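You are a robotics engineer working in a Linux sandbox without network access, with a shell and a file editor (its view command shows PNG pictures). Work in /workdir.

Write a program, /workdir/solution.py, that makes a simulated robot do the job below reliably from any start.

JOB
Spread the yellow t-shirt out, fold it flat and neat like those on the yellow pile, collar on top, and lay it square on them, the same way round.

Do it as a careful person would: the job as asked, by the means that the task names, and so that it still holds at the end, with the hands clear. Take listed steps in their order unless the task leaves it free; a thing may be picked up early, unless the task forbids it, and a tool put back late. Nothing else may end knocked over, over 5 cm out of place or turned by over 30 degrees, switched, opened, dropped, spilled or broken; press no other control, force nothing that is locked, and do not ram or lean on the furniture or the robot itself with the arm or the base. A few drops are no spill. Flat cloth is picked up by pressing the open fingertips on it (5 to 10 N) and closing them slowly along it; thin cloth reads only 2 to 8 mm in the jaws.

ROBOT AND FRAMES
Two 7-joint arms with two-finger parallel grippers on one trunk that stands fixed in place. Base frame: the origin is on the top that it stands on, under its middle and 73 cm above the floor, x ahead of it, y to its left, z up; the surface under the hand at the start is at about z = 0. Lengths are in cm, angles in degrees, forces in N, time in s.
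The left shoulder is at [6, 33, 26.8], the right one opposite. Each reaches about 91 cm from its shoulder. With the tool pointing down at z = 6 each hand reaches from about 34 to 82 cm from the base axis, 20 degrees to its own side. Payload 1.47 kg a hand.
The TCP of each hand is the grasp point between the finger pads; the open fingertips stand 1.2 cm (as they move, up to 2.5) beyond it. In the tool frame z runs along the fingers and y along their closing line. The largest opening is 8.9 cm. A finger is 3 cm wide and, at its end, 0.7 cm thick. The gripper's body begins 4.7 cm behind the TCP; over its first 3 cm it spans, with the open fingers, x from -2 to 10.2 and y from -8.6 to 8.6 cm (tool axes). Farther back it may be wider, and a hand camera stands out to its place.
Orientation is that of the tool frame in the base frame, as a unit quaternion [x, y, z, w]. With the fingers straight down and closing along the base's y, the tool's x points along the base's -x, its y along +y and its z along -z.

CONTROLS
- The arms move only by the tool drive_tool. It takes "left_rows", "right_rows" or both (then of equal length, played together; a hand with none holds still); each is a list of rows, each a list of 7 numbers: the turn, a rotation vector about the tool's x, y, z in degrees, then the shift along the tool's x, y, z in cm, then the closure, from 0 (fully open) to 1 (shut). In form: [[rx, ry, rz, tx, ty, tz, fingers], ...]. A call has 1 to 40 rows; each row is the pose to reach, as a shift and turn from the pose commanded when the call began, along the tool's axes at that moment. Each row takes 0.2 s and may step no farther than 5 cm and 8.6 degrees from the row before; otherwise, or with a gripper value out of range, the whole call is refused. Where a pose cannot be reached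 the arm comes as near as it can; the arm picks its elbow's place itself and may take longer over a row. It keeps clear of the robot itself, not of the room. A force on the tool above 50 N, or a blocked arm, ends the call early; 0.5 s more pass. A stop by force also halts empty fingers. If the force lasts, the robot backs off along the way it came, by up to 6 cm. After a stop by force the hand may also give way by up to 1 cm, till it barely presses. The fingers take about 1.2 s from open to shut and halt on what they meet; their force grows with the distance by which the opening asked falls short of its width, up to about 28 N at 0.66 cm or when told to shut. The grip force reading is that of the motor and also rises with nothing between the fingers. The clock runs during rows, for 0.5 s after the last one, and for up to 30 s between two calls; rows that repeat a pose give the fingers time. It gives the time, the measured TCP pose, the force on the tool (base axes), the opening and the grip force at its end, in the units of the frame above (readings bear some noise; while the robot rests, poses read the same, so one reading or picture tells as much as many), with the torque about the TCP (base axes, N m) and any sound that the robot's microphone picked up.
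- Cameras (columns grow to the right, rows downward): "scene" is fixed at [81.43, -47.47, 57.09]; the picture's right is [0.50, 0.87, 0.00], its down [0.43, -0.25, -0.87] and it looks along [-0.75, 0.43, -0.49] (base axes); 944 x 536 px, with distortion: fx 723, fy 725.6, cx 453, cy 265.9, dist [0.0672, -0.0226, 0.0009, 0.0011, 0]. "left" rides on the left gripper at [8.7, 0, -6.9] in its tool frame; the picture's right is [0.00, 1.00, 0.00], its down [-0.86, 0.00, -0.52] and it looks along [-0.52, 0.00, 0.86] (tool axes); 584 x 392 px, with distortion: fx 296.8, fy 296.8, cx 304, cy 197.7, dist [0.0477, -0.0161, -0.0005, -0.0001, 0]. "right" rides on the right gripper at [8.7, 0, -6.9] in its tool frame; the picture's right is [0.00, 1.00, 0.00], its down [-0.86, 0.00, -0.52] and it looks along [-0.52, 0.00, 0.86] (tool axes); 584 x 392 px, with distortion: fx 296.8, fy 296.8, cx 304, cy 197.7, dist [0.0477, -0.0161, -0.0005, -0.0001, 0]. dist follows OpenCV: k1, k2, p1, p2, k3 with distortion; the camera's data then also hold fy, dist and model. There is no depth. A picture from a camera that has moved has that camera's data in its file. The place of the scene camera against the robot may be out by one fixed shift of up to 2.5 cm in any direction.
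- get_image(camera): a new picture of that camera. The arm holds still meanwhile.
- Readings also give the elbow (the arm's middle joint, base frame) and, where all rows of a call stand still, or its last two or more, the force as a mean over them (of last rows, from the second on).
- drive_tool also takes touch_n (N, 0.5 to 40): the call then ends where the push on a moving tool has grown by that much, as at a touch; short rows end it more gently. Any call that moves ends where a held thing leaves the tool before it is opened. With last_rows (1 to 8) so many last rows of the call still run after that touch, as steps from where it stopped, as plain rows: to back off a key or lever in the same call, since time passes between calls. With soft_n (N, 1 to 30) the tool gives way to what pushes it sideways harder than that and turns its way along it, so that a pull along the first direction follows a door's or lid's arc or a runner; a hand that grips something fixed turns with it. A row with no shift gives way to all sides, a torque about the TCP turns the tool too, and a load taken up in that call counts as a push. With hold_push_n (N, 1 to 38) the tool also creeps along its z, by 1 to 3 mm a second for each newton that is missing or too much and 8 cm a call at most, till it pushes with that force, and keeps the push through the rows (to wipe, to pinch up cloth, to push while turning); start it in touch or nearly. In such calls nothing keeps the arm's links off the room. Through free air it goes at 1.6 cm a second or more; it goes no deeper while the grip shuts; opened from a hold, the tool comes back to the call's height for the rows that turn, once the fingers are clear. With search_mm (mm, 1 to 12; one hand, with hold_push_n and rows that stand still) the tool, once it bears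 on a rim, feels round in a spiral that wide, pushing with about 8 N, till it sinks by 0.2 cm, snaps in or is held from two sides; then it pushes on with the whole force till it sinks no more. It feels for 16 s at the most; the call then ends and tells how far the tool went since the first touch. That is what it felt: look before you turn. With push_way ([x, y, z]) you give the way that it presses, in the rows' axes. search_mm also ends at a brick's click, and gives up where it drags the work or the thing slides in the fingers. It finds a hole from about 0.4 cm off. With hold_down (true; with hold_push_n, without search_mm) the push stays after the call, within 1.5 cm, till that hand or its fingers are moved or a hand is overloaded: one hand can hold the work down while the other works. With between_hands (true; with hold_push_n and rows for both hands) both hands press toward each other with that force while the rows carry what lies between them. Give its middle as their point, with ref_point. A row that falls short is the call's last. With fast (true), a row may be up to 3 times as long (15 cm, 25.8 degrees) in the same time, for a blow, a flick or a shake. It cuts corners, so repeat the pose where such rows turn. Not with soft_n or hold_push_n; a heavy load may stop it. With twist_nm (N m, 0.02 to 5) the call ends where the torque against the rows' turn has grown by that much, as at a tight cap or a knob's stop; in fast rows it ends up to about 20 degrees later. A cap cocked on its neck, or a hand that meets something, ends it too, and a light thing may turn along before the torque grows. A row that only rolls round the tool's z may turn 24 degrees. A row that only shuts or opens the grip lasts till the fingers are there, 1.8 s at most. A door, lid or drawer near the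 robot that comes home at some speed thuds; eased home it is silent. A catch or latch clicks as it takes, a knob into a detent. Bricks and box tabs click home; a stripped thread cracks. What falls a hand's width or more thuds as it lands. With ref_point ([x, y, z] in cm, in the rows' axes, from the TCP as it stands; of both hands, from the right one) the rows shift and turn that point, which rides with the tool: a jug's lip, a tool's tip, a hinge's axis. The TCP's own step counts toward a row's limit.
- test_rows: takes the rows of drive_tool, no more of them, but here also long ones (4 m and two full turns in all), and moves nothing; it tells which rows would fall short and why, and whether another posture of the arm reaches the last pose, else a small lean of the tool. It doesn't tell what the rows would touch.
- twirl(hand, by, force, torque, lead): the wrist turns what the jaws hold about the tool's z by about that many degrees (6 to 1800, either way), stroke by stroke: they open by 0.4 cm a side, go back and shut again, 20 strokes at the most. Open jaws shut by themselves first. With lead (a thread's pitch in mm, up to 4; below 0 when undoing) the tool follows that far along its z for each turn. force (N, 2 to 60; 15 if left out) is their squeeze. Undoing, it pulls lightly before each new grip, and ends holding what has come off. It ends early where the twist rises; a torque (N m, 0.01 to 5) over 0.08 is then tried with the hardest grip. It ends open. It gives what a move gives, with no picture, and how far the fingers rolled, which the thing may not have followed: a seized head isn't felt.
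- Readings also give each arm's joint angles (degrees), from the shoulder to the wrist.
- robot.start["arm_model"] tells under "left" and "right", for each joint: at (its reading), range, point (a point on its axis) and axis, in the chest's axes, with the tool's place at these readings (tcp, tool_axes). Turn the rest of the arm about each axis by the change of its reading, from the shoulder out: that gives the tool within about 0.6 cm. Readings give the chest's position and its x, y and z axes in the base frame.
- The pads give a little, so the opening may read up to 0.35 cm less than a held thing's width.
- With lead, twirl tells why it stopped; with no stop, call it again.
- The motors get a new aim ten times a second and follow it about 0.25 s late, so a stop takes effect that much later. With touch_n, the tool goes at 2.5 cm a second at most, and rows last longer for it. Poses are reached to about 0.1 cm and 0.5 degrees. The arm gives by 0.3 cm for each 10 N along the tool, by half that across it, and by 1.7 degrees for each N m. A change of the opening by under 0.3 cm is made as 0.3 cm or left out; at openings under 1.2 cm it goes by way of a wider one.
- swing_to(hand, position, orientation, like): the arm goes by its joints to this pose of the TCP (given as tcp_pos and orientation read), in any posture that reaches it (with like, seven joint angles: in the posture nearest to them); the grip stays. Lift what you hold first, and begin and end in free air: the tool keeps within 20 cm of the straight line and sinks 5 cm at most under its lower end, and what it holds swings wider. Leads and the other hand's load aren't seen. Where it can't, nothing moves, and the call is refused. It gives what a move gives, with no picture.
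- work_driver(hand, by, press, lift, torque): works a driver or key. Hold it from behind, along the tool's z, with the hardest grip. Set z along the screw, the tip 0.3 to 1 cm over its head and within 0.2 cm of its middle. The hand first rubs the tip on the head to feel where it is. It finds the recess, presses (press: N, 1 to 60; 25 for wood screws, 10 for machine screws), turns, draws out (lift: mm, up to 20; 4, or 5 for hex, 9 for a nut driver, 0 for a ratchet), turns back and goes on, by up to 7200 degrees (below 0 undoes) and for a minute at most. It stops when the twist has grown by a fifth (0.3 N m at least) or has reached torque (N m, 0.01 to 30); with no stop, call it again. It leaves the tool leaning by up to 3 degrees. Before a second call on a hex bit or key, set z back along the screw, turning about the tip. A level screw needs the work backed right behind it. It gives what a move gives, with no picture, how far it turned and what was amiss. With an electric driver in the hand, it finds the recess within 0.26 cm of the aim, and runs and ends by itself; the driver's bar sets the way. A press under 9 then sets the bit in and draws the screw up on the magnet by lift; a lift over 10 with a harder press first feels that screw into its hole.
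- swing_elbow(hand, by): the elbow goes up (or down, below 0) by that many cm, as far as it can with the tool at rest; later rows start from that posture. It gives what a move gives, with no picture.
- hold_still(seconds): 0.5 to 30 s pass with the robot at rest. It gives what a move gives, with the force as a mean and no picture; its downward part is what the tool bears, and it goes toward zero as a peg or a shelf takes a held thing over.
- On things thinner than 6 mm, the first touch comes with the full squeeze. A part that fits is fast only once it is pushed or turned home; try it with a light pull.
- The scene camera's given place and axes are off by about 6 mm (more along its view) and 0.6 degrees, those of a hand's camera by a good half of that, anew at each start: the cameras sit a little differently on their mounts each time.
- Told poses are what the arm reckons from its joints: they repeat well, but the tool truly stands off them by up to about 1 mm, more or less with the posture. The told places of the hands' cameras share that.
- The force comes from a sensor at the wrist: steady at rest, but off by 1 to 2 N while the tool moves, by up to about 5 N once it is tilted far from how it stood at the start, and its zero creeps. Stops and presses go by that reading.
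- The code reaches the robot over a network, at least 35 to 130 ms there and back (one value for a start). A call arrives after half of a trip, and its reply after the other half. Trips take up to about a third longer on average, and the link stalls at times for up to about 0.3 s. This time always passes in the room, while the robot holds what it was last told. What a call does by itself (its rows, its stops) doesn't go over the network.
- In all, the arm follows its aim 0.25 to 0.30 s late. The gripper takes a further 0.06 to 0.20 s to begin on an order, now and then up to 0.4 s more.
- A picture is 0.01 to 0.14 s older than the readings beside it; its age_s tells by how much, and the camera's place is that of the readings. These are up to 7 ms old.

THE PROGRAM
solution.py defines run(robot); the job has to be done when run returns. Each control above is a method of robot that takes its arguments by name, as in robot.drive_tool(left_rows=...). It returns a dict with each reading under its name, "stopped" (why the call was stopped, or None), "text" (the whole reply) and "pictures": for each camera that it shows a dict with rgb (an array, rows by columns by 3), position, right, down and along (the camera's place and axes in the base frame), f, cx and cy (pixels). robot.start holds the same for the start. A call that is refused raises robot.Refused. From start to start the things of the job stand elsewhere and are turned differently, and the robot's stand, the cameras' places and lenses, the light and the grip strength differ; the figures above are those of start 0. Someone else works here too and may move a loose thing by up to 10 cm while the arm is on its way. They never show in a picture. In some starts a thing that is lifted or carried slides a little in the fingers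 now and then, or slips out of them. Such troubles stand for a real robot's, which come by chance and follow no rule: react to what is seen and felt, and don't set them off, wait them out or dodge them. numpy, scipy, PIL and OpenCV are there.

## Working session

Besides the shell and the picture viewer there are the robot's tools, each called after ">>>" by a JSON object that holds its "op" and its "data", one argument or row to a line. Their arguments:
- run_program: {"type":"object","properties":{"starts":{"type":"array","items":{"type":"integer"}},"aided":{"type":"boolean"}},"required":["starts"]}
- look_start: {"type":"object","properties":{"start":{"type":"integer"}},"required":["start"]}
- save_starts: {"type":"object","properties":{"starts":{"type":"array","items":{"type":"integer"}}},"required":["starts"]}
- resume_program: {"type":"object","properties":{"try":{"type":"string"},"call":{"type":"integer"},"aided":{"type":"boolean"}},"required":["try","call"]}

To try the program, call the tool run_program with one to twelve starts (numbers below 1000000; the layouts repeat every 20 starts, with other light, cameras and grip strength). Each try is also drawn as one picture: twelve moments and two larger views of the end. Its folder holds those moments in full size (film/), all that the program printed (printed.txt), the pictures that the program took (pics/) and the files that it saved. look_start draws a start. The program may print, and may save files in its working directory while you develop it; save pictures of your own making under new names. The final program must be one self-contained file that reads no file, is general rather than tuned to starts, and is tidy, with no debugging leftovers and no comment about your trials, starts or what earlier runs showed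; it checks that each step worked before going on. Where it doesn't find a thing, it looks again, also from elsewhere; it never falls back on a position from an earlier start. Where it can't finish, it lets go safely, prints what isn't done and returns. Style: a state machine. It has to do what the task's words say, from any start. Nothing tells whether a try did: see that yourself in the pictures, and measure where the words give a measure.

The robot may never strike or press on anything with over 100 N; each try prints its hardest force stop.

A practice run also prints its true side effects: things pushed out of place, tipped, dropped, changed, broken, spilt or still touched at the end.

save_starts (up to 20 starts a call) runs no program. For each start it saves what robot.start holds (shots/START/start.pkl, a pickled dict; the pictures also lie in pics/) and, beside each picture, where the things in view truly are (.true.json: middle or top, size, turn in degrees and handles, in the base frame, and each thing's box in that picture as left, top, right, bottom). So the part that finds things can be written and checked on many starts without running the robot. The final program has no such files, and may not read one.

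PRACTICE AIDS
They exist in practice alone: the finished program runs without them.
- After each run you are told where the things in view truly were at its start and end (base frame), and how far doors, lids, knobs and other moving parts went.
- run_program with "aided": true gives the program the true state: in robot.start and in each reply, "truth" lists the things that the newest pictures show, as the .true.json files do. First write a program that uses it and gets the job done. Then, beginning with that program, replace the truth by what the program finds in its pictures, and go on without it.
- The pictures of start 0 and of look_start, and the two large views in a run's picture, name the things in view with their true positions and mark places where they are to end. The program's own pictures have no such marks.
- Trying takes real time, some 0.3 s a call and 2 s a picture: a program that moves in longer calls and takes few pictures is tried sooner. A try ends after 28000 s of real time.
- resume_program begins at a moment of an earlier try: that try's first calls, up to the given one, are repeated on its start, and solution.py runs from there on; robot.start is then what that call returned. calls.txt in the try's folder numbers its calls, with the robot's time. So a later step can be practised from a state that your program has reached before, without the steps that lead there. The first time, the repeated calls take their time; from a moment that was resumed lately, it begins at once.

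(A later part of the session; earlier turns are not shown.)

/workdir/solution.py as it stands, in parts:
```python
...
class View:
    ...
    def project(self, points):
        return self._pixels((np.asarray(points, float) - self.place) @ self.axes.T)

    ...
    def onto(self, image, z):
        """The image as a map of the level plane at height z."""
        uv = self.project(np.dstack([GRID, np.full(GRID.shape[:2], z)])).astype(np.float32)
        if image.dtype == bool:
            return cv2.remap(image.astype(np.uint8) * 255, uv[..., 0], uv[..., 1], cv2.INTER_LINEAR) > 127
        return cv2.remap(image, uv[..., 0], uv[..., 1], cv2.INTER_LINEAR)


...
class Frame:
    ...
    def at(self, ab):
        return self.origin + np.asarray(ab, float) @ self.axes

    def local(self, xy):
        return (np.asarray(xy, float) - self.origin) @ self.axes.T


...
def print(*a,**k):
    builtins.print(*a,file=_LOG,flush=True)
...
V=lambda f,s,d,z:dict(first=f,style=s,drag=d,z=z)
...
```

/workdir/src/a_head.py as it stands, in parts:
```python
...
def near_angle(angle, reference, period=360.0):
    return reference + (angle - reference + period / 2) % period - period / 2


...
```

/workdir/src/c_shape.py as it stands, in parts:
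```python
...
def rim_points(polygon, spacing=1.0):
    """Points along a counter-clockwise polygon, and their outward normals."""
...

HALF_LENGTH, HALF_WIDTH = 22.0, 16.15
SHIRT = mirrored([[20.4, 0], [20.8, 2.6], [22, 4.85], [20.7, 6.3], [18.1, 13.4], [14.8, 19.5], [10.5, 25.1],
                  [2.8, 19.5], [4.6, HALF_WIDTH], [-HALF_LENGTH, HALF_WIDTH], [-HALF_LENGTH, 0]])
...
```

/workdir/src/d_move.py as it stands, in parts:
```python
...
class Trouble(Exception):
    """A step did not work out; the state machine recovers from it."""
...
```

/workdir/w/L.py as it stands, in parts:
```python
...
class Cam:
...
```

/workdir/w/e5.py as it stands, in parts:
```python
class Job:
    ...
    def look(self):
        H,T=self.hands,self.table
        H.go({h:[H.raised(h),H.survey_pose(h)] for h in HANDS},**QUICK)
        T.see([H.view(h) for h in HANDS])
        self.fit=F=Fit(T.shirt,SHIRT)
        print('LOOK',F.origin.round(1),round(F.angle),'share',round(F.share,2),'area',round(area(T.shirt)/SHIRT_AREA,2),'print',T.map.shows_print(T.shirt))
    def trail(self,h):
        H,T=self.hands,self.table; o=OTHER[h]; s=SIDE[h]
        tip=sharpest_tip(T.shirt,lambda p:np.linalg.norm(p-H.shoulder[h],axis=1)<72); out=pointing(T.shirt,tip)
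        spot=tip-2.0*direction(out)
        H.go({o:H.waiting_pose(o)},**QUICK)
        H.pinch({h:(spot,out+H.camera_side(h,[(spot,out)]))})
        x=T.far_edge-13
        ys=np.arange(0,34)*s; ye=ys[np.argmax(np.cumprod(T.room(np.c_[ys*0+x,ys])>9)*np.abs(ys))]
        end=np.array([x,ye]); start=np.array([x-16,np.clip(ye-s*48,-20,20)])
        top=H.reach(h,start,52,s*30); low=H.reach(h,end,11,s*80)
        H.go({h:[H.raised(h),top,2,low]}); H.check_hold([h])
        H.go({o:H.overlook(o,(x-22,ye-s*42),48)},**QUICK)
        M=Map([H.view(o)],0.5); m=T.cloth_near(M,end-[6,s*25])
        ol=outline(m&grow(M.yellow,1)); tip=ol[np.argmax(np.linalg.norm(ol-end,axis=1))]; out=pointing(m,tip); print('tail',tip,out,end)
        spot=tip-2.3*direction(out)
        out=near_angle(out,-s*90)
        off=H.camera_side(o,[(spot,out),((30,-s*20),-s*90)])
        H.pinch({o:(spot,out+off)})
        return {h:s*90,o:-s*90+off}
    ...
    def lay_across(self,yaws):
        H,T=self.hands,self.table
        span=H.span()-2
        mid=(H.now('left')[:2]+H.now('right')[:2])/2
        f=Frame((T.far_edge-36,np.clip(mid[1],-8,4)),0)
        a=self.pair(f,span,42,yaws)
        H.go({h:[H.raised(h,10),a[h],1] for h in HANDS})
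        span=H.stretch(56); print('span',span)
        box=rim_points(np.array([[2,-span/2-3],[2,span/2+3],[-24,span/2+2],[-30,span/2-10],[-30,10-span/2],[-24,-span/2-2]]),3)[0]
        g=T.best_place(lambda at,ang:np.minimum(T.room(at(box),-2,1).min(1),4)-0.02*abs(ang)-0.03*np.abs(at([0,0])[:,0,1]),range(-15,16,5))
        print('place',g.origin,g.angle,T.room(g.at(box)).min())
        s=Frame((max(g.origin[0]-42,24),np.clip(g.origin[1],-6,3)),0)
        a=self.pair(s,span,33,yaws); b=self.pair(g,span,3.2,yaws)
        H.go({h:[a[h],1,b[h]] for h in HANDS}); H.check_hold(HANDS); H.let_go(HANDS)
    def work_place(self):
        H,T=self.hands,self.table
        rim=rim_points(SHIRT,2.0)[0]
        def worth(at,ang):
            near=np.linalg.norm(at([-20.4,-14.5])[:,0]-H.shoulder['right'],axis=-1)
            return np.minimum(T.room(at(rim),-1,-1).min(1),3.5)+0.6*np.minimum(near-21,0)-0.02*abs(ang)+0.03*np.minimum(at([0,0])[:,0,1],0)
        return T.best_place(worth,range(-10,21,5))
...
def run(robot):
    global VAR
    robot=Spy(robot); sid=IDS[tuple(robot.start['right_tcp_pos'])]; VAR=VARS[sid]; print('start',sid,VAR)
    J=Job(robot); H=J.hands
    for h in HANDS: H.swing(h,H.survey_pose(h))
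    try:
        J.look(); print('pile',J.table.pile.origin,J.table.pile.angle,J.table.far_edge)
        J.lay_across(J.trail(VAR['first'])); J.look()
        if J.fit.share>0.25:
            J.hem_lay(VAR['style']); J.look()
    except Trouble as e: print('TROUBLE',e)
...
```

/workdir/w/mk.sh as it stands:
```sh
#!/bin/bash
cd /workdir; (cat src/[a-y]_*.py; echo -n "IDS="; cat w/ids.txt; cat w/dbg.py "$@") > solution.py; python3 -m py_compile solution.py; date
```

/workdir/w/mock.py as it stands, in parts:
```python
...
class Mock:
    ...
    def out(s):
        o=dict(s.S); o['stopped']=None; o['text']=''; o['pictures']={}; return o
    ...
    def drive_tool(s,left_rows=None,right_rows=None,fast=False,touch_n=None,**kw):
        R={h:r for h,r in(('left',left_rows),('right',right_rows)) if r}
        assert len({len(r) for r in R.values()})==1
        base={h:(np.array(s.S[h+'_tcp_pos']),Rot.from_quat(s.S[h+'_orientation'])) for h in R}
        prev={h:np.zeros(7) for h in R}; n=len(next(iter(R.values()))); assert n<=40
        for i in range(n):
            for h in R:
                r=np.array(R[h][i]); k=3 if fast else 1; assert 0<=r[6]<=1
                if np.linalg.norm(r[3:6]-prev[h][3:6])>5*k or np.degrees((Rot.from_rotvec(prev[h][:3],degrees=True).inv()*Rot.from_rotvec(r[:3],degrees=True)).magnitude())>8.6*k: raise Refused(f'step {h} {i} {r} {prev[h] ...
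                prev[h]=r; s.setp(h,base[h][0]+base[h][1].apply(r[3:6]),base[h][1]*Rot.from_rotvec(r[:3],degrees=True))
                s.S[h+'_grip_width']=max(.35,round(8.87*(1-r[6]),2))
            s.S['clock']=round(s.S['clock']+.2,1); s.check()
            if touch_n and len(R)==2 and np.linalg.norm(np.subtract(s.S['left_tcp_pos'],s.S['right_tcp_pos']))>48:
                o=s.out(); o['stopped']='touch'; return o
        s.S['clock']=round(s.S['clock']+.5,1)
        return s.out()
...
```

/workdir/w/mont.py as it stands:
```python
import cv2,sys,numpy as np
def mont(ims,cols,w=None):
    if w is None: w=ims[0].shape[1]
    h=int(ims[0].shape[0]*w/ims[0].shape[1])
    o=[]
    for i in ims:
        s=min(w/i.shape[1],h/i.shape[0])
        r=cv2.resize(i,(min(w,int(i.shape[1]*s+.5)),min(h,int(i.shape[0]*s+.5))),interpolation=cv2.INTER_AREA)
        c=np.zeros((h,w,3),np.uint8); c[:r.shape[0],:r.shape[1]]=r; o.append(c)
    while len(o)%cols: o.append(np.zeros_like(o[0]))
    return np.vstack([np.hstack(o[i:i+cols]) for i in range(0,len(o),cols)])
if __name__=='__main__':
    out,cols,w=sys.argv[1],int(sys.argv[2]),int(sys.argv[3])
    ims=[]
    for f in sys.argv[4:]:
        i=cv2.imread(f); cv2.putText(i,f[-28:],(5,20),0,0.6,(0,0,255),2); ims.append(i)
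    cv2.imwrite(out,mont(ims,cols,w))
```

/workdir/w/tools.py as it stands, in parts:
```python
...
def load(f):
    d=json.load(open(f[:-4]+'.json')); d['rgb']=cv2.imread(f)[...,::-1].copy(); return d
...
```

```bash
cd /workdir/w; cat > mock2.py <<'E'
import sys,json,os,numpy as np,cv2
sys.path.insert(0,'/workdir/w')
from mock import Mock,Refused,Cam,Rot
from scipy.spatial import Delaunay
G={}; exec(compile(open('/workdir/solution.py').read(),'solution.py','exec'),G)
SH=G['SHIRT']; PK=G['PACKET']
class Cloth:
    def __init__(s):
        rim=np.vstack([np.linspace(a,b,max(1,int(round(np.linalg.norm(b-a)/2.4))),endpoint=False) for a,b in zip(SH,np.roll(SH,-1,0))])
        P=SH.astype(np.float32); ins=lambda p:cv2.pointPolygonTest(P,(float(p[0]),float(p[1])),True)
        g=[(a,b+1.2*(i%2)) for i,a in enumerate(np.arange(-22,22,2.1)) for b in np.arange(-26.4,26,2.4)]
        s.uv=np.vstack([rim,[p for p in g if ins(p)>1.2]])
        s.tri=np.array([t for t in Delaunay(s.uv).simplices if ins(s.uv[t].mean(0))>0.1])
        E={};
        for t in s.tri:
            for i in range(3): E.setdefault(tuple(sorted((t[i],t[(i+1)%3]))),[]).append(t[(i+2)%3])
        def col(L):
            B=[]
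            for e in L:
                for b,u in B:
                    if e[0] not in u and e[1] not in u: b.append(e); u.update(e); break
                else: B.append(([e],set(e)))
            return [(np.array(b)[:,0],np.array(b)[:,1],np.linalg.norm(s.uv[np.array(b)[:,0]]-s.uv[np.array(b)[:,1]],axis=1)) for b,u in B]
        s.B=col(list(E)); s.bend=np.array([v for v in E.values() if len(v)==2]); s.bl=np.linalg.norm(s.uv[s.bend[:,0]]-s.uv[s.bend[:,1]],axis=1)
        s.x=np.c_[s.uv,0*s.uv[:,0]]; s.v=0*s.x; s.grip={}; s.land=np.zeros(len(s.x)); s.t=0; s.floor=lambda p:0*p[:,0]
    def step(s,P0,P1,n=40):
        if not s.grip and np.abs(s.v).max()<.5: return
        dt=.2/n
        for k in range(n):
            s.t+=dt; old=s.x.copy(); s.v[:,2]-=981*dt; s.v*=.975; x=s.x+s.v*dt; w=np.ones(len(x))
            for h,(idx,off) in s.grip.items(): x[idx]=P0[h]+(P1[h]-P0[h])*(k+1)/n+off; w[idx]=1e-6
            for it in range(2):
              for i,j,l in s.B:
                d=x[j]-x[i]; L=np.sqrt((d*d).sum(1))+1e-9; c=d*((L-l)/L/(w[i]+w[j])*(w[i]+w[j]>.5)*np.where(L>l,1,.3))[:,None]; x[i]+=c*w[i,None]; x[j]-=c*w[j,None]
            d=x[s.bend[:,1]]-x[s.bend[:,0]]; L=np.linalg.norm(d,axis=1)+1e-9; c=d*((L-s.bl)/L*.004)[:,None]
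            dx=np.zeros_like(x); np.add.at(dx,s.bend[:,0],c); np.add.at(dx,s.bend[:,1],-c); x+=dx*w[:,None]
            for h,(idx,off) in s.grip.items():
                d=x-x[idx[0]]; L=np.linalg.norm(d,axis=1)+1e-9; m=np.linalg.norm(s.uv-s.uv[idx[0]],axis=1)*1.03+1; x-=d*(np.maximum(L-m,0)/L*w)[:,None]
            f=s.floor(x); pen=f-x[:,2]; hit=(pen>0)&(w>.5); x[hit,2]=f[hit]
            t=(x-old)[:,:2]; tl=np.linalg.norm(t,axis=1)+1e-9; x[:,:2]-=t*(np.minimum(1,.8*np.minimum(pen,.06)/tl)*hit)[:,None]
            s.v=np.clip((x-old)/dt,-150,150); s.v[hit,2]=np.minimum(s.v[hit,2],0); s.x=x; s.land[x[:,2]>f+1.0]=s.t
class M2(Mock):
    def __init__(s,sid,init='heap'):
        super().__init__(sid); s.c=c=Cloth(); s.n=0
        T={t['name']:t for t in sorted(s.things,key=lambda t:t['centre'][2])}
        for f in ('left','right'):
            for t in json.load(open(f'/workdir/shots/{sid}/pics/000_{f}.true.json'))['things']: T.setdefault(t['name'],t)
        s.T=T; p=T['folded yellow t-shirt']; s.pile=G['Frame'](p['centre'][:2],p['yaw']+90); s.cand=np.array(T['gift candle']['centre'][:2])
        c.floor=lambda x:np.clip(4+2*np.minimum(11-abs(s.pile.local(x[:,:2])[:,0]),9-abs(s.pile.local(x[:,:2])[:,1])),0,4)-np.clip(3*(x[:,0]-s.cand[0]-16),0,60)
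        o=np.array(T['yellow t-shirt']['centre'][:2]); a,b=c.uv.T
        if init=='heap':
            tri=lambda u,p:abs((u+p/2)%(2*p)-p)-p/2
            c.x=np.c_[o[0]-tri(a-4,17)*-1*np.sign(tri(18,17))+np.maximum(a-19,0)*(b>0)*1.5,o[1]+tri(b,18),0*a+.1]
        else:
            c.x=np.c_[G['Frame'](init[:2],init[2]).at(c.uv*[1,init[3]]),0*a]
    def setp(s,h,p,r,fresh=False):
        super().setp(h,p,r,fresh)
    def check(s):
        super().check(); c=s.c
        P={h:np.array(s.S[h+'_tcp_pos'])+Rot.from_quat(s.S[h+'_orientation']).apply([0,0,2.2]) for h in s.kin}; P0=getattr(s,'P',P); s.P=P
        for h in P:
            w=s.S[h+'_grip_width']; fl=c.floor(P[h][None])[0]
            s.S[h+'_ft_force']=[0,0,7. if P[h][2]<fl+.75 and fl>=0 else 0.]
            if w>1: c.grip.pop(h,None); s.__dict__['sh'+h]=False
            elif not s.__dict__.get('sh'+h):
                s.__dict__['sh'+h]=True; d=np.linalg.norm(c.x-P[h],axis=1); idx=np.argsort(d)[:(d<1.9).sum()]
                if len(idx): c.grip[h]=(idx,(c.x[idx]-P[h])*[.5,.5,0]); print('   grip',h,c.uv[idx[0]].round(),len(idx))
            if w<1 and h not in c.grip: s.S[h+'_grip_width']=0.0
        c.step(P0,P)
        for k in (0,9,18):
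            if (np.linalg.norm(c.x-[s.cand[0]-k,s.cand[1],1],axis=1)<3.3).any() and c.grip: print('   !!cloth at obstacle',k)
    def taut(s):
        g=s.c.grip
        return len(g)==2 and np.linalg.norm(s.P['left']-s.P['right'])>np.linalg.norm(s.c.uv[g['left'][0][0]]-s.c.uv[g['right'][0][0]])
    def drive_tool(s,**kw):
        o=super().drive_tool(**kw); s.check(); s.check(); return o
    def get_image(s,camera):
        d=dict(s.start['pictures'][camera]); c=s.c
        if camera!='scene':
            r=Rot.from_quat(s.S[camera+'_orientation'])
            d.update(position=np.array(s.S[camera+'_tcp_pos'])+r.apply([8.7,0,-6.9]),right=r.apply([0,1,0]),down=r.apply([-.857,0,-.516]),along=r.apply([-.516,0,.857]))
        cam=Cam(d); im=np.zeros_like(d['rgb']); im[:]=(170,120,80); V=G['View'](d)
        def fill(P,z,col):
            P=np.array(P,float); Q=np.vstack([np.linspace(a,b,20) for a,b in zip(P,np.roll(P,-1,0))])
            cv2.fillPoly(im,[np.clip(V.project(np.c_[Q,np.full(len(Q),z)]),-5000,5000).round().astype(np.int32)],col)
        cx,cy=s.cand; ring=lambda r,a1=6.3:r*np.c_[np.cos(np.arange(0,a1,.3)-1.5),np.sin(np.arange(0,a1,.3)-1.5)]
        fill([(cx-66,cy-36),(cx+16,cy-36),(cx+16,cy+84),(cx-66,cy+84)],0,(110,150,200))
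        for k in (0,9,18): fill(s.cand-[k,0]+ring(3),1,(200,110,60))
        fill(s.pile.at(PK),4,(225,195,70)); cols=((7.5,(230,90,60)),(5.5,(120,200,60)),(3.8,(140,90,200)),(2,(225,195,70)))
        for r,col in cols: fill(s.pile.at(ring(r,3.2)+[-8.5,0]),4,col)
        px=np.clip(V.project(c.x),-5000,5000).round().astype(np.int32); X=c.x[c.tri]; nz=np.cross(X[:,1]-X[:,0],X[:,2]-X[:,0])[:,2]
        U=c.uv[c.tri]; u1,u2=U[:,1]-U[:,0],U[:,2]-U[:,0]; sg=np.sign(u1[:,0]*u2[:,1]-u1[:,1]*u2[:,0])
        for i in np.argsort(c.land[c.tri].mean(1)):
            col=(225,195,70) if nz[i]*sg[i]>0 else (205,180,60); m=U[i].mean(0)
            if nz[i]*sg[i]>0 and m[0]>2:
                for r,k in cols:
                    if np.linalg.norm(m-[2.4,0])<r: col=k
            cv2.fillConvexPoly(im,px[c.tri[i]],col)
        d['rgb']=im; s.n+=1
        if camera!='scene': cv2.imwrite(f'/tmp/mock/{s.n:03d}.png',V.onto(im,.3)[30:330,40:460,::-1])
        o=s.out(); o['pictures']={camera:d}; return o
if __name__=='__main__':
    os.system('rm -rf /tmp/mock; mkdir /tmp/mock'); G['print']=lambda *a,**k:None if str(a[0]).startswith('  #') and not os.environ.get('V') else print(*a)
    init=eval(os.environ.get('INIT',"'heap'"))
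    for sid in map(int,sys.argv[1:]):
        m=M2(sid,init); G['run'](m); print('clock',m.S['clock'])
E
python3 - <<'E'
s=open('/workdir/w/mock.py').read()
s=s.replace("np.linalg.norm(np.subtract(s.S['left_tcp_pos'],s.S['right_tcp_pos']))>48","s.taut()")
open('/workdir/w/mock.py','w').write(s)
E
time python3 mock2.py 0 1 4 2>&1 | uniq | tail -70
```

```text
start 0 {'first': 'right', 'style': 'corner', 'drag': 10, 'z': 36}
LOOK [37.5 -6.3] 91 share 0.19 area 0.18 print True
pile [30.38995967 26.43176199] 8.307367847367146 72.0
   !!unreachable right [ 23.2 -27.2   7.9] 5.7 [ 19. -56.  -1. 179.  -1.  52. -32.]
   !!unreachable right [ 23.2 -27.2   3.8] 10.2 [ 19. -44.  -0. 179.  -0.  37. -33.]
   !!unreachable right [ 23.2 -27.2   2.3] 10.9 [ 19. -37.  -0. 179.  -0.  30. -33.]
   grip right [ 10. -25.] 19
   !!unreachable right [ 23.2 -27.2   6.2] 7.9 [ 19. -52.  -0. 179.  -0.  47. -33.]
   !!unreachable right [ 23.2 -27.2  10.1] 2.5 [ 19. -60.  -0. 179.  -0.  59. -33.]
tail [ 51.75 -13.75] 117.9727926649521 [ 59. -32.]
   !!arms close 1.8 [52.83, -15.78, 12.0] [59.0, -32.0, 11.0]
   grip left [-22. -16.] 10
   !!arms close 2.0 [50.96, -13.95, 13.56] [56.44, -30.3, 14.44]
   !!arms close 1.8 [49.09, -12.12, 17.11] [53.89, -28.6, 17.89]
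   !!arms close 1.7 [47.22, -10.29, 20.67] [51.33, -26.9, 21.33]
   !!arms close 1.7 [45.35, -8.46, 24.22] [48.78, -25.2, 24.78]
   !!arms close 1.6 [43.48, -6.63, 27.78] [46.22, -23.5, 28.22]
   !!arms close 1.6 [41.61, -4.8, 31.33] [43.67, -21.8, 31.67]
   !!arms close 1.7 [39.74, -2.96, 34.89] [41.11, -20.1, 35.11]
   !!arms close 1.7 [37.87, -1.13, 38.44] [38.56, -18.4, 38.56]
   !!arms close 1.8 [36.0, 0.7, 42.0] [36.0, -16.7, 42.0]
span 33.14
place [65. -3.] 0.0 2.638339
LOOK [47.  -3.3] 11 share 0.21 area 0.21 print True
clock 37.9
start 1 {'first': 'left', 'style': 'corner', 'drag': 10, 'z': 36}
LOOK [18.4 -3.6] -180 share 0.19 area 0.18 print True
pile [27.1206139  23.40876601] 7.115599496823961 67.0
   grip left [ 10. -25.] 19
tail [46.   15.25] -132.75705095032146 [54. 33.]
   grip right [-11. -13.] 6
   !!arms close 2.0 [44.8, 24.87, 23.4] [40.94, 8.29, 22.8]
   !!arms close 1.8 [42.5, 22.84, 26.5] [39.28, 6.13, 26.0]
   !!arms close 1.7 [40.2, 20.8, 29.6] [37.62, 3.97, 29.2]
   !!arms close 1.7 [37.9, 18.77, 32.7] [35.97, 1.81, 32.4]
   !!arms close 1.7 [35.6, 16.74, 35.8] [34.31, -0.35, 35.6]
   !!arms close 1.7 [33.3, 14.71, 38.9] [32.66, -2.51, 38.8]
   !!arms close 1.8 [31.0, 12.67, 42.0] [31.0, -4.67, 42.0]
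span 24.419999999999998
place [60. -2.] 0.0 2.1969554
LOOK [70.9  7.6] 33 share 0.23 area 0.2 print True
clock 35.1
start 4 {'first': 'right', 'style': 'corner', 'drag': 5, 'z': 42}
LOOK [35.   0.6] 90 share 0.19 area 0.18 print True
pile [22.70366801 15.48320323] -11.267177279905013 62.0
   grip right [10. 25.] 19
tail [ 42.5 -14. ] 110.41887092642297 [ 49. -32.]
   !!arms close 1.2 [43.3, -16.16, 12.0] [49.0, -32.0, 11.0]
   grip left [-12.  16.] 4
   !!arms close 1.5 [43.3, -16.16, 10.0] [49.0, -32.0, 11.0]
   !!arms close 1.4 [41.38, -14.31, 13.56] [46.44, -30.27, 14.44]
   !!arms close 1.3 [39.46, -12.47, 17.11] [43.89, -28.55, 17.89]
   !!arms close 1.2 [37.53, -10.62, 20.67] [41.33, -26.82, 21.33]
   !!arms close 1.2 [35.61, -8.77, 24.22] [38.78, -25.1, 24.78]
   !!arms close 1.2 [33.69, -6.92, 27.78] [36.22, -23.37, 28.22]
   !!arms close 1.2 [31.77, -5.08, 31.33] [33.67, -21.64, 31.67]
   !!arms close 1.2 [29.84, -3.23, 34.89] [31.11, -19.92, 35.11]
   !!arms close 1.3 [27.92, -1.38, 38.44] [28.56, -18.19, 38.56]
   !!arms close 1.4 [26.0, 0.47, 42.0] [26.0, -16.47, 42.0]
span 24.12
place [ 55. -11.] 0.0 2.108711
LOOK [34.3 -8.5] 178 share 0.22 area 0.18 print False
clock 34.5
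real	1m27.847s
user	1m21.833s
sys	0m4.317s
```

```bash
cd /workdir/w; python3 - <<'E'
s=open('mock2.py').read()
s=s.replace("idx=np.argsort(d)[:(d<1.9).sum()]","idx=np.argsort(d)[:(d<1.9).sum()]\n                if len(idx) and getattr(s,'heap',0): s.heap=0; idx=np.argsort(np.linalg.norm(c.uv-[21,4.8],axis=1))[:3]; c.x[idx]=P[h]+(c.x[idx]-c.x[idx[0]])")
s=s.replace("        if init=='heap':\n","        if init=='heap':\n            s.heap=1\n")
s=s.replace("*.004)","*.03)")
open('mock2.py','w').write(s)
s=open('e5.py').read()
s=s.replace("lambda p:np.linalg.norm(p-H.shoulder[h],axis=1)<72","lambda p:np.abs(np.linalg.norm(p-H.shoulder[h],axis=1)-47)<25")
s=s.replace("        out=near_angle(out,-s*90)\n","        if np.linalg.norm(spot-end)<23: raise Trouble('short tail')\n        out=near_angle(out,-s*90)\n")
open('e5.py','w').write(s)
E
./mk.sh w/e5.py; time python3 mock2.py 0 1 2>&1 | uniq | tail -50; python3 mont.py m.png 5 300 /tmp/mock/*.png
```

```text
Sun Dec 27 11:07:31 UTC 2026
start 0 {'first': 'right', 'style': 'corner', 'drag': 10, 'z': 36}
LOOK [37.5 -6.3] 91 share 0.19 area 0.18 print True
pile [30.38995967 26.43176199] 8.307367847367146 72.0
   grip right [20.  5.] 3
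tail [47.75 12.  ] 89.76811278240098 [ 59. -32.]
   grip left [-20. -13.] 4
span 43.580000000000005
place [65. -8.] 0.0 2.463021
LOOK [66.2 -8.6] -108 share 0.4 area 0.45 print True
TROUBLE no corner
clock 34.1
start 1 {'first': 'left', 'style': 'corner', 'drag': 10, 'z': 36}
LOOK [18.4 -3.6] -180 share 0.19 area 0.18 print True
pile [27.1206139  23.40876601] 7.115599496823961 67.0
   grip left [20.  5.] 3
tail [ 38.   -10.25] -131.25308830327316 [54. 33.]
   grip right [-20. -13.] 6
span 43.580000000000005
place [ 53. -26.] 15.0 3.8714082
   !!cloth at obstacle 0
LOOK [ 59.9 -22.5] 117 share 0.29 area 0.32 print True
TROUBLE no corner
clock 33.5
real	0m57.338s
user	0m53.459s
sys	0m2.821s
```

```bash
cd /workdir/w; python3 - <<'E'
s=open('../src/c_shape.py').read()
s=s.replace('''HALF_LENGTH, HALF_WIDTH =''','''def cover_points(polygon, spacing=3.0):
    """Points on the rim of a polygon and all over it."""
    polygon = np.array(polygon, np.float32)
    low, high = polygon.min(0), polygon.max(0)
    inner = [(a, b) for a in np.arange(low[0], high[0], 1.5 * spacing) for b in np.arange(low[1], high[1], 1.5 * spacing)
             if cv2.pointPolygonTest(polygon, (float(a), float(b)), False) > 0]
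    return np.vstack([polygon, rim_points(polygon, spacing)[0], *inner])


HALF_LENGTH, HALF_WIDTH =''')
open('../src/c_shape.py','w').write(s)
s=open('e5.py').read()
s=s.replace("box=rim_points(np.array([[2,-span/2-3],[2,span/2+3],[-24,span/2+2],[-30,span/2-10],[-30,10-span/2],[-24,-span/2-2]]),3)[0]","box=cover_points([[2,-span/2-3],[2,span/2+3],[-24,span/2+2],[-30,span/2-10],[-30,10-span/2],[-24,-span/2-2]])")
s=s.replace("rim=rim_points(SHIRT,2.0)[0]","rim=cover_points(SHIRT)")
s=s.replace("        if J.fit.share>0.25:","        if J.fit.share>0.25 and not VAR.get('skip'):")
s=s.replace("        J.lay_across(J.trail(VAR['first'])); J.look()\n","        if J.fit.share<0.5: J.lay_across(J.trail(VAR['first'])); J.look()\n")
open('e5.py','w').write(s)
E
./mk.sh w/e5.py; INIT="(45,-8,110,1)" python3 mock2.py 0 2 14 2>&1 | uniq | tail -40;  INIT="(38,-17,-70,1)" python3 mock2.py 4 2>&1 | uniq | tail -30
```

```text
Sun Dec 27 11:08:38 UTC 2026
   !!unreachable left [26.7  6.   7.5] 41.4 [ 54. 116.   0.  -1.  -5. 175. 139.]
   !!unreachable left [26.7  6.  12. ] 45.7 [ 54. 116.   0.  -1.  -6. 176. 137.]
   !!unreachable left [26.7  6.  14. ] 47.6 [ 53. 116.  -0.  -1.  -8. 176. 135.]
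   !!unreachable left [26.8 10.  22.3] 59.9 [ 36. 116. -12.  -1. -44. 176.  65.]
   !!unreachable left [26.9 14.  30.6] 69.7 [ 24. 116. -15.  -1. -69. 176.   5.]
   !!unreachable left [26.9 18.  39. ] 78.1 [ 13. 116. -17.  -1. -88. 176. -46.]
   !!unreachable left [27.  22.  47.3] 68.2 [ 27.  98.  -7.  -1. -90. 176. -52.]
   !!unreachable left [27.1 26.  55.6] 63.2 [ 46.  83.  -6.  -1. -97. 166. -53.]
LOOK [46.8 -6.3] 1 share 0.51 area 0.82 print False
clock 22.5
start 14 {'first': 'right', 'style': 'corner', 'drag': 10, 'z': 36}
LOOK [44.9 -7.9] 110 share 0.91 area 1.05 print True
pile [29.41760673 37.78451935] 0.20178034361916275 72.0
hem [array([ 36.5, -37. ]), array([ 67.5, -23. ])] [0.4, 1.0]
work [47.  8.] 0.0 3.125
   !!unreachable left [ 65.3 -22.   12. ] 8.5 [43. 73. -0. 22.  0. 79. 19.]
   !!unreachable left [ 65.3 -22.    7.9] 9.1 [43. 64. -0. 45.  0. 64. 19.]
   !!unreachable left [ 65.3 -22.    3.8] 7.9 [43. 80. -0. 22.  0. 73. 19.]
   !!unreachable left [ 65.3 -22.    2.3] 9.0 [43. 69. -0. 45.  0. 59. 19.]
   !!unreachable left [ 65.3 -22.    2.3] 7.9 [43. 81. -0. 22.  0. 72. 19.]
   !!unreachable left [ 65.3 -22.    2.3] 9.0 [43. 69. -0. 45.  0. 59. 19.]
   grip left [-20. -13.] 1
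   grip right [-22.  16.] 1
   !!cloth at obstacle 9
   !!cloth at obstacle 18
   !!cloth at obstacle 9
   !!cloth at obstacle 18
   !!cloth at obstacle 9
   !!cloth at obstacle 18
   !!unreachable left [ 65.3 -22.    6.2] 8.0 [43. 78. -0. 22.  0. 75. 19.]
   !!cloth at obstacle 9
   !!cloth at obstacle 18
   !!unreachable left [ 65.3 -22.   10. ] 9.3 [43. 63. -0. 45.  0. 65. 19.]
   !!unreachable left [ 64.6 -19.7  12. ] 6.5 [42. 73. -0. 22.  0. 80. 26.]
   !!unreachable left [ 64.  -17.4  14. ] 5.5 [41. 62. -0. 39.  0. 77. 33.]
   !!unreachable left [ 63.3 -15.1  16. ] 3.4 [40. 72. -0. 16.  0. 90. 40.]
   !!unreachable left [ 62.6 -12.8  18. ] 2.3 [39. 58. -0. 39. -0. 82. 47.]
span 29.2
LOOK [48.6 11.3] 5 share 0.85 area 0.96 print False
clock 25.5
start 4 {'first': 'right', 'style': 'corner', 'drag': 5, 'z': 42}
LOOK [ 37.9 -16.8] -70 share 0.57 area 0.66 print True
pile [22.70366801 15.48320323] -11.267177279905013 62.0
hem [array([45.5 ,  9.25]), array([15.5 , -1.75])] [1.0, 1.0]
work [39. -3.] 20.0 -5.2841783
   grip left [-20.  13.] 2
   grip right [-20. -13.] 2
span 26.020000000000003
   !!unreachable right [ 24.4 -22.2   3. ] 1.4 [ 30. -25.   0. 179.   0.  25. -35.]
   !!unreachable right [ 24.4 -22.2   3. ] 1.4 [ 30. -25.   0. 179.   0.  25. -34.]
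LOOK [39.4 -2.3] 21 share 0.51 area 0.85 print True
clock 22.1
```

>>> {"op": "run_program", "data": {
  "starts": [0,1,2,3,4,5,8,10,14,15],
  "aided": true
}}

```text
start 0: the program ran to its end; ended at 62 s after 23 calls; force stops 0; side effects: none; picture: runs/008_start0/film.png
truly, at the start (base frame, cm): yellow t-shirt middle [29.6, -20.0, 2.8], its own corners (two of the hem, then the upper outer ends) [[25.3, -22.8, 0.2], [27.6, -17.1, 0.2], [23.9, -14.9, 1.0], [30.8, -26.7, 0.1]], the middle of its top edge [35.6, -18.2, 1.5], 21% lying open; candle tin lid middle [38.0, -44.0, 0.7], turned -90.0 degrees; gift candle tin middle [47.0, -44.0, 2.3], turned -90.0 degrees; gift candle middle [56.0, -44.0, 1.8], turned -90.0 degrees; leaf cloth middle [28.4, -61.2, 2.1], its own corners [[18.5, -60.0, 1.0], [27.3, -57.9, 0.1], [43.9, -54.9, 1.0], [28.4, -72.2, 0.2]], 28% lying open; folded yellow t-shirt middle [30.4, 26.4, 3.1], turned -82.0 degrees; folded yellow t-shirt middle [30.6, 26.1, 1.0], turned -84.0 degrees; pink gift tray middle [58.0, -62.5, 1.5], turned -90.0 degrees
truly, at the end (base frame, cm): yellow t-shirt middle [59.1, -9.7, 0.7], its own corners (two of the hem, then the upper outer ends) [[65.2, 14.7, 1.1], [47.2, 6.2, 0.2], [48.4, -27.5, 0.7], [45.6, -11.3, 0.9]], the middle of its top edge [63.8, -28.8, 1.4], 53% lying open

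start 1: the program ran to its end; ended at 25 s after 10 calls; force stops 0; side effects: print tee is still touched; picture: runs/008_start1/film.png
truly, at the start (base frame, cm): yellow t-shirt middle [32.7, -11.2, 2.8], its own corners (two of the hem, then the upper outer ends) [[29.2, -15.0, 0.2], [30.1, -8.9, 0.2], [25.9, -7.7, 1.0], [35.5, -17.6, 0.1]], the middle of its top edge [38.1, -8.1, 1.5], 20% lying open; gift candle tin middle [42.0, -39.0, 2.3], turned -90.0 degrees; gift candle middle [51.0, -39.0, 1.8], turned -90.0 degrees; candle tin lid middle [33.0, -39.0, 0.7], turned -90.0 degrees; pink gift tray middle [53.0, -57.5, 1.5], turned -90.0 degrees; leaf cloth middle [23.4, -56.2, 2.1], its own corners [[13.5, -55.0, 1.0], [22.3, -52.9, 0.1], [38.9, -49.9, 1.0], [23.4, -67.2, 0.2]], 28% lying open; folded yellow t-shirt middle [27.1, 23.4, 3.1], turned -83.0 degrees; folded yellow t-shirt middle [27.3, 23.0, 1.0], turned -85.0 degrees
truly, at the end (base frame, cm): yellow t-shirt middle [35.6, -13.9, 21.7], its own corners (two of the hem, then the upper outer ends) [[37.9, -18.8, 8.2], [31.4, -12.3, 2.6], [40.6, -11.8, 16.3], [40.1, -17.7, 17.6]], the middle of its top edge [37.7, -12.6, 31.6], 11% lying open; leaf cloth middle [23.4, -56.2, 2.1], its own corners [[13.5, -55.0, 1.0], [22.3, -52.9, 0.1], [38.9, -49.9, 1.0], [23.4, -67.2, 0.2]], 28% lying open; gift candle tin middle [42.0, -39.0, 2.3], turned -90.0 degrees; candle tin lid middle [33.0, -39.0, 0.7], turned -90.0 degrees; gift candle middle [51.0, -39.0, 1.8], turned -90.0 degrees; pink gift tray middle [53.0, -57.5, 1.5], turned -90.0 degrees

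start 2: the program ran to its end; ended at 91 s after 35 calls; force stops 0; side effects: none; picture: runs/008_start2/film.png
truly, at the start (base frame, cm): yellow t-shirt middle [34.2, -12.3, 2.8], its own corners (two of the hem, then the upper outer ends) [[30.3, -15.7, 0.2], [31.8, -9.7, 0.2], [27.8, -8.0, 1.0], [36.2, -18.9, 0.1]], the middle of its top edge [39.9, -9.8, 1.5], 20% lying open; candle tin lid middle [38.0, -44.0, 0.7], turned -90.0 degrees; gift candle tin middle [47.0, -44.0, 2.3], turned -90.0 degrees; gift candle middle [56.0, -44.0, 1.8], turned -90.0 degrees; folded yellow t-shirt middle [28.5, 24.1, 3.1], turned -69.0 degrees; folded yellow t-shirt middle [28.7, 23.4, 1.0], turned -72.0 degrees
truly, at the end (base frame, cm): yellow t-shirt middle [45.6, -7.9, 0.6], its own corners (two of the hem, then the upper outer ends) [[26.0, -21.8, 0.7], [25.4, 6.0, 0.2], [57.7, 2.3, 0.1], [59.4, -21.9, 0.3]], the middle of its top edge [64.8, -6.3, 0.2], 69% lying open

start 3: the program ran to its end; ended at 55 s after 23 calls; force stops 0; side effects: none; picture: runs/008_start3/film.png
truly, at the start (base frame, cm): yellow t-shirt middle [29.9, -13.6, 2.8], its own corners (two of the hem, then the upper outer ends) [[25.7, -16.5, 0.2], [27.9, -10.7, 0.2], [24.1, -8.6, 1.0], [31.2, -20.3, 0.1]], the middle of its top edge [35.9, -11.8, 1.5], 20% lying open; candle tin lid middle [38.0, -44.0, 0.7], turned -90.0 degrees; gift candle tin middle [47.0, -44.0, 2.3], turned -90.0 degrees; gift candle middle [56.0, -44.0, 1.8], turned -90.0 degrees; leaf cloth middle [28.4, -61.2, 2.1], its own corners [[18.4, -60.0, 1.0], [27.3, -57.9, 0.1], [43.9, -54.9, 1.0], [28.4, -72.2, 0.2]], 28% lying open; folded yellow t-shirt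 middle [28.8, 19.9, 3.1], turned -94.0 degrees; folded yellow t-shirt middle [28.6, 18.6, 1.0], turned -97.0 degrees; pink gift tray middle [58.0, -62.5, 1.5], turned -90.0 degrees
truly, at the end (base frame, cm): yellow t-shirt middle [60.2, -4.1, 1.1], its own corners (two of the hem, then the upper outer ends) [[53.1, -19.5, 0.2], [61.2, -25.8, 0.8], [49.2, 4.4, 0.9], [49.1, 11.3, 0.5]], the middle of its top edge [63.8, 7.8, 1.6], 40% lying open

start 4: the program ran to its end; ended at 36 s after 14 calls; force stops 1, the hardest at 50 N; side effects: tee pile is still touched; print tee is still touched; picture: runs/008_start4/film.png
truly, at the start (base frame, cm): yellow t-shirt middle [27.0, -12.8, 2.8], its own corners (two of the hem, then the upper outer ends) [[23.3, -16.4, 0.2], [24.5, -10.4, 0.2], [20.4, -9.0, 1.0], [29.5, -19.3, 0.1]], the middle of its top edge [32.5, -10.0, 1.5], 20% lying open; gift candle middle [46.0, -44.0, 1.8], turned -90.0 degrees; gift candle tin middle [37.0, -44.0, 2.3], turned -90.0 degrees; candle tin lid middle [28.0, -44.0, 0.7], turned -90.0 degrees; pink gift tray middle [48.0, -62.5, 1.5], turned -90.0 degrees; folded yellow t-shirt middle [22.7, 15.5, 3.1], turned -101.0 degrees; folded yellow t-shirt middle [22.3, 14.4, 1.0], turned -104.0 degrees; leaf cloth middle [18.4, -61.2, 2.1], its own corners [[8.5, -60.0, 1.0], [17.3, -57.9, 0.1], [33.9, -54.9, 1.0], [18.4, -72.2, 0.2]], 28% lying open
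truly, at the end (base frame, cm): yellow t-shirt middle [41.1, -14.5, 2.3], its own corners (two of the hem, then the upper outer ends) [[29.9, 5.0, 1.1], [40.2, 5.3, 0.2], [44.2, -21.3, 0.1], [39.1, -17.3, 0.1]], the middle of its top edge [48.0, -30.9, 8.2], 37% lying open; folded yellow t-shirt middle [22.7, 15.6, 3.0], turned -101.0 degrees; folded yellow t-shirt middle [22.4, 14.3, 1.0], turned -104.0 degrees; gift candle middle [46.0, -44.0, 1.8], turned -90.0 degrees; gift candle tin middle [37.0, -44.0, 2.3], turned -90.0 degrees; candle tin lid middle [28.0, -44.0, 0.7], turned -90.0 degrees; leaf cloth middle [18.4, -61.2, 2.1], its own corners [[8.5, -60.0, 1.0], [17.3, -57.9, 0.1], [33.9, -54.9, 1.0], [18.4, -72.2, 0.2]], 28% lying open

start 5: the program ran to its end; ended at 19 s after 7 calls; force stops 0; side effects: none; picture: runs/008_start5/film.png
truly, at the start (base frame, cm): yellow t-shirt middle [36.3, -20.3, 2.8], its own corners (two of the hem, then the upper outer ends) [[32.6, -23.9, 0.2], [33.8, -17.9, 0.2], [29.7, -16.4, 1.0], [38.7, -26.8, 0.1]], the middle of its top edge [41.9, -17.5, 1.5], 20% lying open; candle tin lid middle [38.0, -44.0, 0.7], turned -90.0 degrees; gift candle tin middle [47.0, -44.0, 2.3], turned -90.0 degrees; leaf cloth middle [28.4, -61.2, 2.1], its own corners [[18.5, -60.0, 1.0], [27.3, -57.9, 0.1], [43.9, -54.9, 1.0], [28.4, -72.2, 0.2]], 28% lying open; gift candle middle [56.0, -44.0, 1.8], turned -90.0 degrees; pink gift tray middle [58.0, -62.5, 1.5], turned -90.0 degrees; folded yellow t-shirt middle [29.0, 24.8, 3.1], turned -94.0 degrees; folded yellow t-shirt middle [28.8, 23.6, 1.0], turned -96.0 degrees
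truly, at the end (base frame, cm): yellow t-shirt middle [36.3, -20.3, 2.8], its own corners (two of the hem, then the upper outer ends) [[32.6, -23.9, 0.2], [33.8, -17.9, 0.2], [29.7, -16.4, 1.0], [38.7, -26.8, 0.1]], the middle of its top edge [41.9, -17.5, 1.5], 20% lying open; candle tin lid middle [38.0, -44.0, 0.7], turned -90.0 degrees; gift candle tin middle [47.0, -44.0, 2.3], turned -90.0 degrees; leaf cloth middle [28.4, -61.2, 2.1], its own corners [[18.5, -60.0, 1.0], [27.3, -57.9, 0.1], [43.9, -54.9, 1.0], [28.4, -72.2, 0.2]], 28% lying open; folded yellow t-shirt middle [29.0, 24.8, 3.1], turned -94.0 degrees; folded yellow t-shirt middle [28.8, 23.6, 1.0], turned -96.0 degrees

start 8: the program ran to its end; ended at 36 s after 14 calls; force stops 0; side effects: print tee is still touched; picture: runs/008_start8/film.png
truly, at the start (base frame, cm): yellow t-shirt middle [33.3, -17.4, 2.8], its own corners (two of the hem, then the upper outer ends) [[29.4, -20.8, 0.2], [30.9, -14.8, 0.2], [26.9, -13.2, 1.0], [35.4, -24.0, 0.1]], the middle of its top edge [39.0, -14.9, 1.5], 20% lying open; gift candle tin middle [47.0, -44.0, 2.3], turned -90.0 degrees; candle tin lid middle [38.0, -44.0, 0.7], turned -90.0 degrees; gift candle middle [56.0, -44.0, 1.8], turned -90.0 degrees; leaf cloth middle [28.4, -61.2, 2.1], its own corners [[18.4, -60.0, 1.0], [27.3, -57.9, 0.1], [43.9, -54.9, 1.0], [28.4, -72.2, 0.2]], 28% lying open; folded yellow t-shirt middle [29.9, 16.4, 3.1], turned -105.0 degrees; pink gift tray middle [58.0, -62.5, 1.5], turned -90.0 degrees; folded yellow t-shirt middle [29.5, 15.6, 1.0], turned -107.0 degrees
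truly, at the end (base frame, cm): yellow t-shirt middle [54.1, -22.4, 2.9], its own corners (two of the hem, then the upper outer ends) [[46.7, -13.5, 0.2], [52.7, 0.1, 0.7], [54.2, -17.5, 0.1], [49.9, -24.7, 0.1]], the middle of its top edge [57.8, -31.5, 6.4], 31% lying open; gift candle middle [56.0, -44.0, 1.8], turned -90.0 degrees; gift candle tin middle [47.0, -44.0, 2.3], turned -90.0 degrees; folded yellow t-shirt middle [29.9, 16.4, 3.1], turned -105.0 degrees; folded yellow t-shirt middle [29.5, 15.6, 1.0], turned -107.0 degrees; leaf cloth middle [28.4, -61.2, 2.1], its own corners [[18.4, -60.0, 1.0], [27.3, -57.9, 0.1], [43.9, -54.9, 1.0], [28.4, -72.2, 0.2]], 28% lying open

start 10: the program ran to its end; ended at 26 s after 10 calls; force stops 0; side effects: print tee is still touched; picture: runs/008_start10/film.png
truly, at the start (base frame, cm): yellow t-shirt middle [30.6, -6.9, 2.8], its own corners (two of the hem, then the upper outer ends) [[26.5, -10.1, 0.2], [28.3, -4.2, 0.2], [24.4, -2.3, 1.0], [32.3, -13.6, 0.1]], the middle of its top edge [36.4, -4.7, 1.5], 20% lying open; gift candle tin middle [47.0, -39.0, 2.3], turned -90.0 degrees; candle tin lid middle [38.0, -39.0, 0.7], turned -90.0 degrees; gift candle middle [56.0, -39.0, 1.8], turned -90.0 degrees; leaf cloth middle [28.4, -56.2, 2.1], its own corners [[18.5, -55.0, 1.0], [27.3, -52.9, 0.1], [43.9, -49.9, 1.0], [28.4, -67.2, 0.2]], 28% lying open; folded yellow t-shirt middle [29.5, 23.6, 3.1], turned -74.0 degrees; pink gift tray middle [58.0, -57.5, 1.5], turned -90.0 degrees; folded yellow t-shirt middle [29.7, 23.3, 1.0], turned -77.0 degrees
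truly, at the end (base frame, cm): yellow t-shirt middle [37.2, -13.6, 25.6], its own corners (two of the hem, then the upper outer ends) [[39.5, -19.5, 9.8], [39.1, -13.4, 11.6], [37.0, -9.9, 22.9], [43.6, -15.6, 17.6]], the middle of its top edge [40.4, -11.4, 32.6], 12% lying open; leaf cloth middle [28.4, -56.2, 2.1], its own corners [[18.5, -55.0, 1.0], [27.3, -52.9, 0.1], [43.9, -49.9, 1.0], [28.4, -67.2, 0.2]], 28% lying open; candle tin lid middle [38.0, -39.0, 0.7], turned -90.0 degrees; gift candle tin middle [47.0, -39.0, 2.3], turned -90.0 degrees; gift candle middle [56.0, -39.0, 1.8], turned -90.0 degrees; pink gift tray middle [58.0, -57.5, 1.5], turned -90.0 degrees

start 14: the program ran to its end; ended at 41 s after 16 calls; force stops 0; side effects: print tee is still touched; picture: runs/008_start14/film.png
truly, at the start (base frame, cm): yellow t-shirt middle [30.4, -2.8, 2.8], its own corners (two of the hem, then the upper outer ends) [[26.2, -5.7, 0.2], [28.4, 0.1, 0.2], [24.6, 2.2, 1.0], [31.8, -9.5, 0.1]], the middle of its top edge [36.4, -0.9, 1.6], 20% lying open; folded yellow t-shirt middle [29.4, 37.8, 3.1], turned -90.0 degrees; candle tin lid middle [38.0, -34.0, 0.7], turned -90.0 degrees; folded yellow t-shirt middle [29.3, 36.9, 1.0], turned -93.0 degrees; gift candle tin middle [47.0, -34.0, 2.3], turned -90.0 degrees; gift candle middle [56.0, -34.0, 1.8], turned -90.0 degrees
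truly, at the end (base frame, cm): yellow t-shirt middle [38.6, -12.3, 29.2], its own corners (two of the hem, then the upper outer ends) [[36.5, -5.1, 14.2], [39.5, 4.8, 32.1], [39.4, -16.0, 21.1], [35.7, -19.0, 19.0]], the middle of its top edge [39.2, -19.6, 33.9], 18% lying open; candle tin lid middle [38.0, -34.0, 0.7], turned -90.0 degrees; gift candle tin middle [47.0, -34.0, 2.3], turned -90.0 degrees

start 15: the program ran to its end; ended at 25 s after 10 calls; force stops 0; side effects: print tee is still touched; picture: runs/008_start15/film.png
truly, at the start (base frame, cm): yellow t-shirt middle [31.3, -9.6, 2.8], its own corners (two of the hem, then the upper outer ends) [[27.2, -12.6, 0.2], [29.2, -6.8, 0.2], [25.4, -4.7, 1.0], [32.8, -16.3, 0.1]], the middle of its top edge [37.3, -7.6, 1.5], 20% lying open; candle tin lid middle [38.0, -34.0, 0.7], turned -90.0 degrees; gift candle tin middle [47.0, -34.0, 2.3], turned -90.0 degrees; gift candle middle [56.0, -34.0, 1.8], turned -90.0 degrees; leaf cloth middle [28.4, -51.2, 2.1], its own corners [[18.5, -50.0, 1.0], [27.3, -47.9, 0.1], [43.9, -44.9, 1.0], [28.4, -62.2, 0.2]], 28% lying open; folded yellow t-shirt middle [30.2, 33.3, 3.1], turned -94.0 degrees; folded yellow t-shirt middle [30.0, 32.1, 1.0], turned -96.0 degrees
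truly, at the end (base frame, cm): yellow t-shirt middle [37.2, -13.1, 22.0], its own corners (two of the hem, then the upper outer ends) [[39.2, -18.8, 7.8], [32.2, -10.4, 3.5], [40.5, -9.5, 17.6], [42.1, -16.6, 16.6]], the middle of its top edge [39.5, -11.8, 30.1], 11% lying open; leaf cloth middle [28.4, -51.2, 2.1], its own corners [[18.5, -50.0, 1.0], [27.3, -47.9, 0.1], [43.9, -44.9, 1.0], [28.4, -62.2, 0.2]], 28% lying open; candle tin lid middle [38.0, -34.0, 0.7], turned -90.0 degrees; gift candle tin middle [47.0, -34.0, 2.3], turned -90.0 degrees; pink gift tray middle [58.0, -52.5, 1.5], turned -90.0 degrees; gift candle middle [56.0, -34.0, 1.8], turned -90.0 degrees
```

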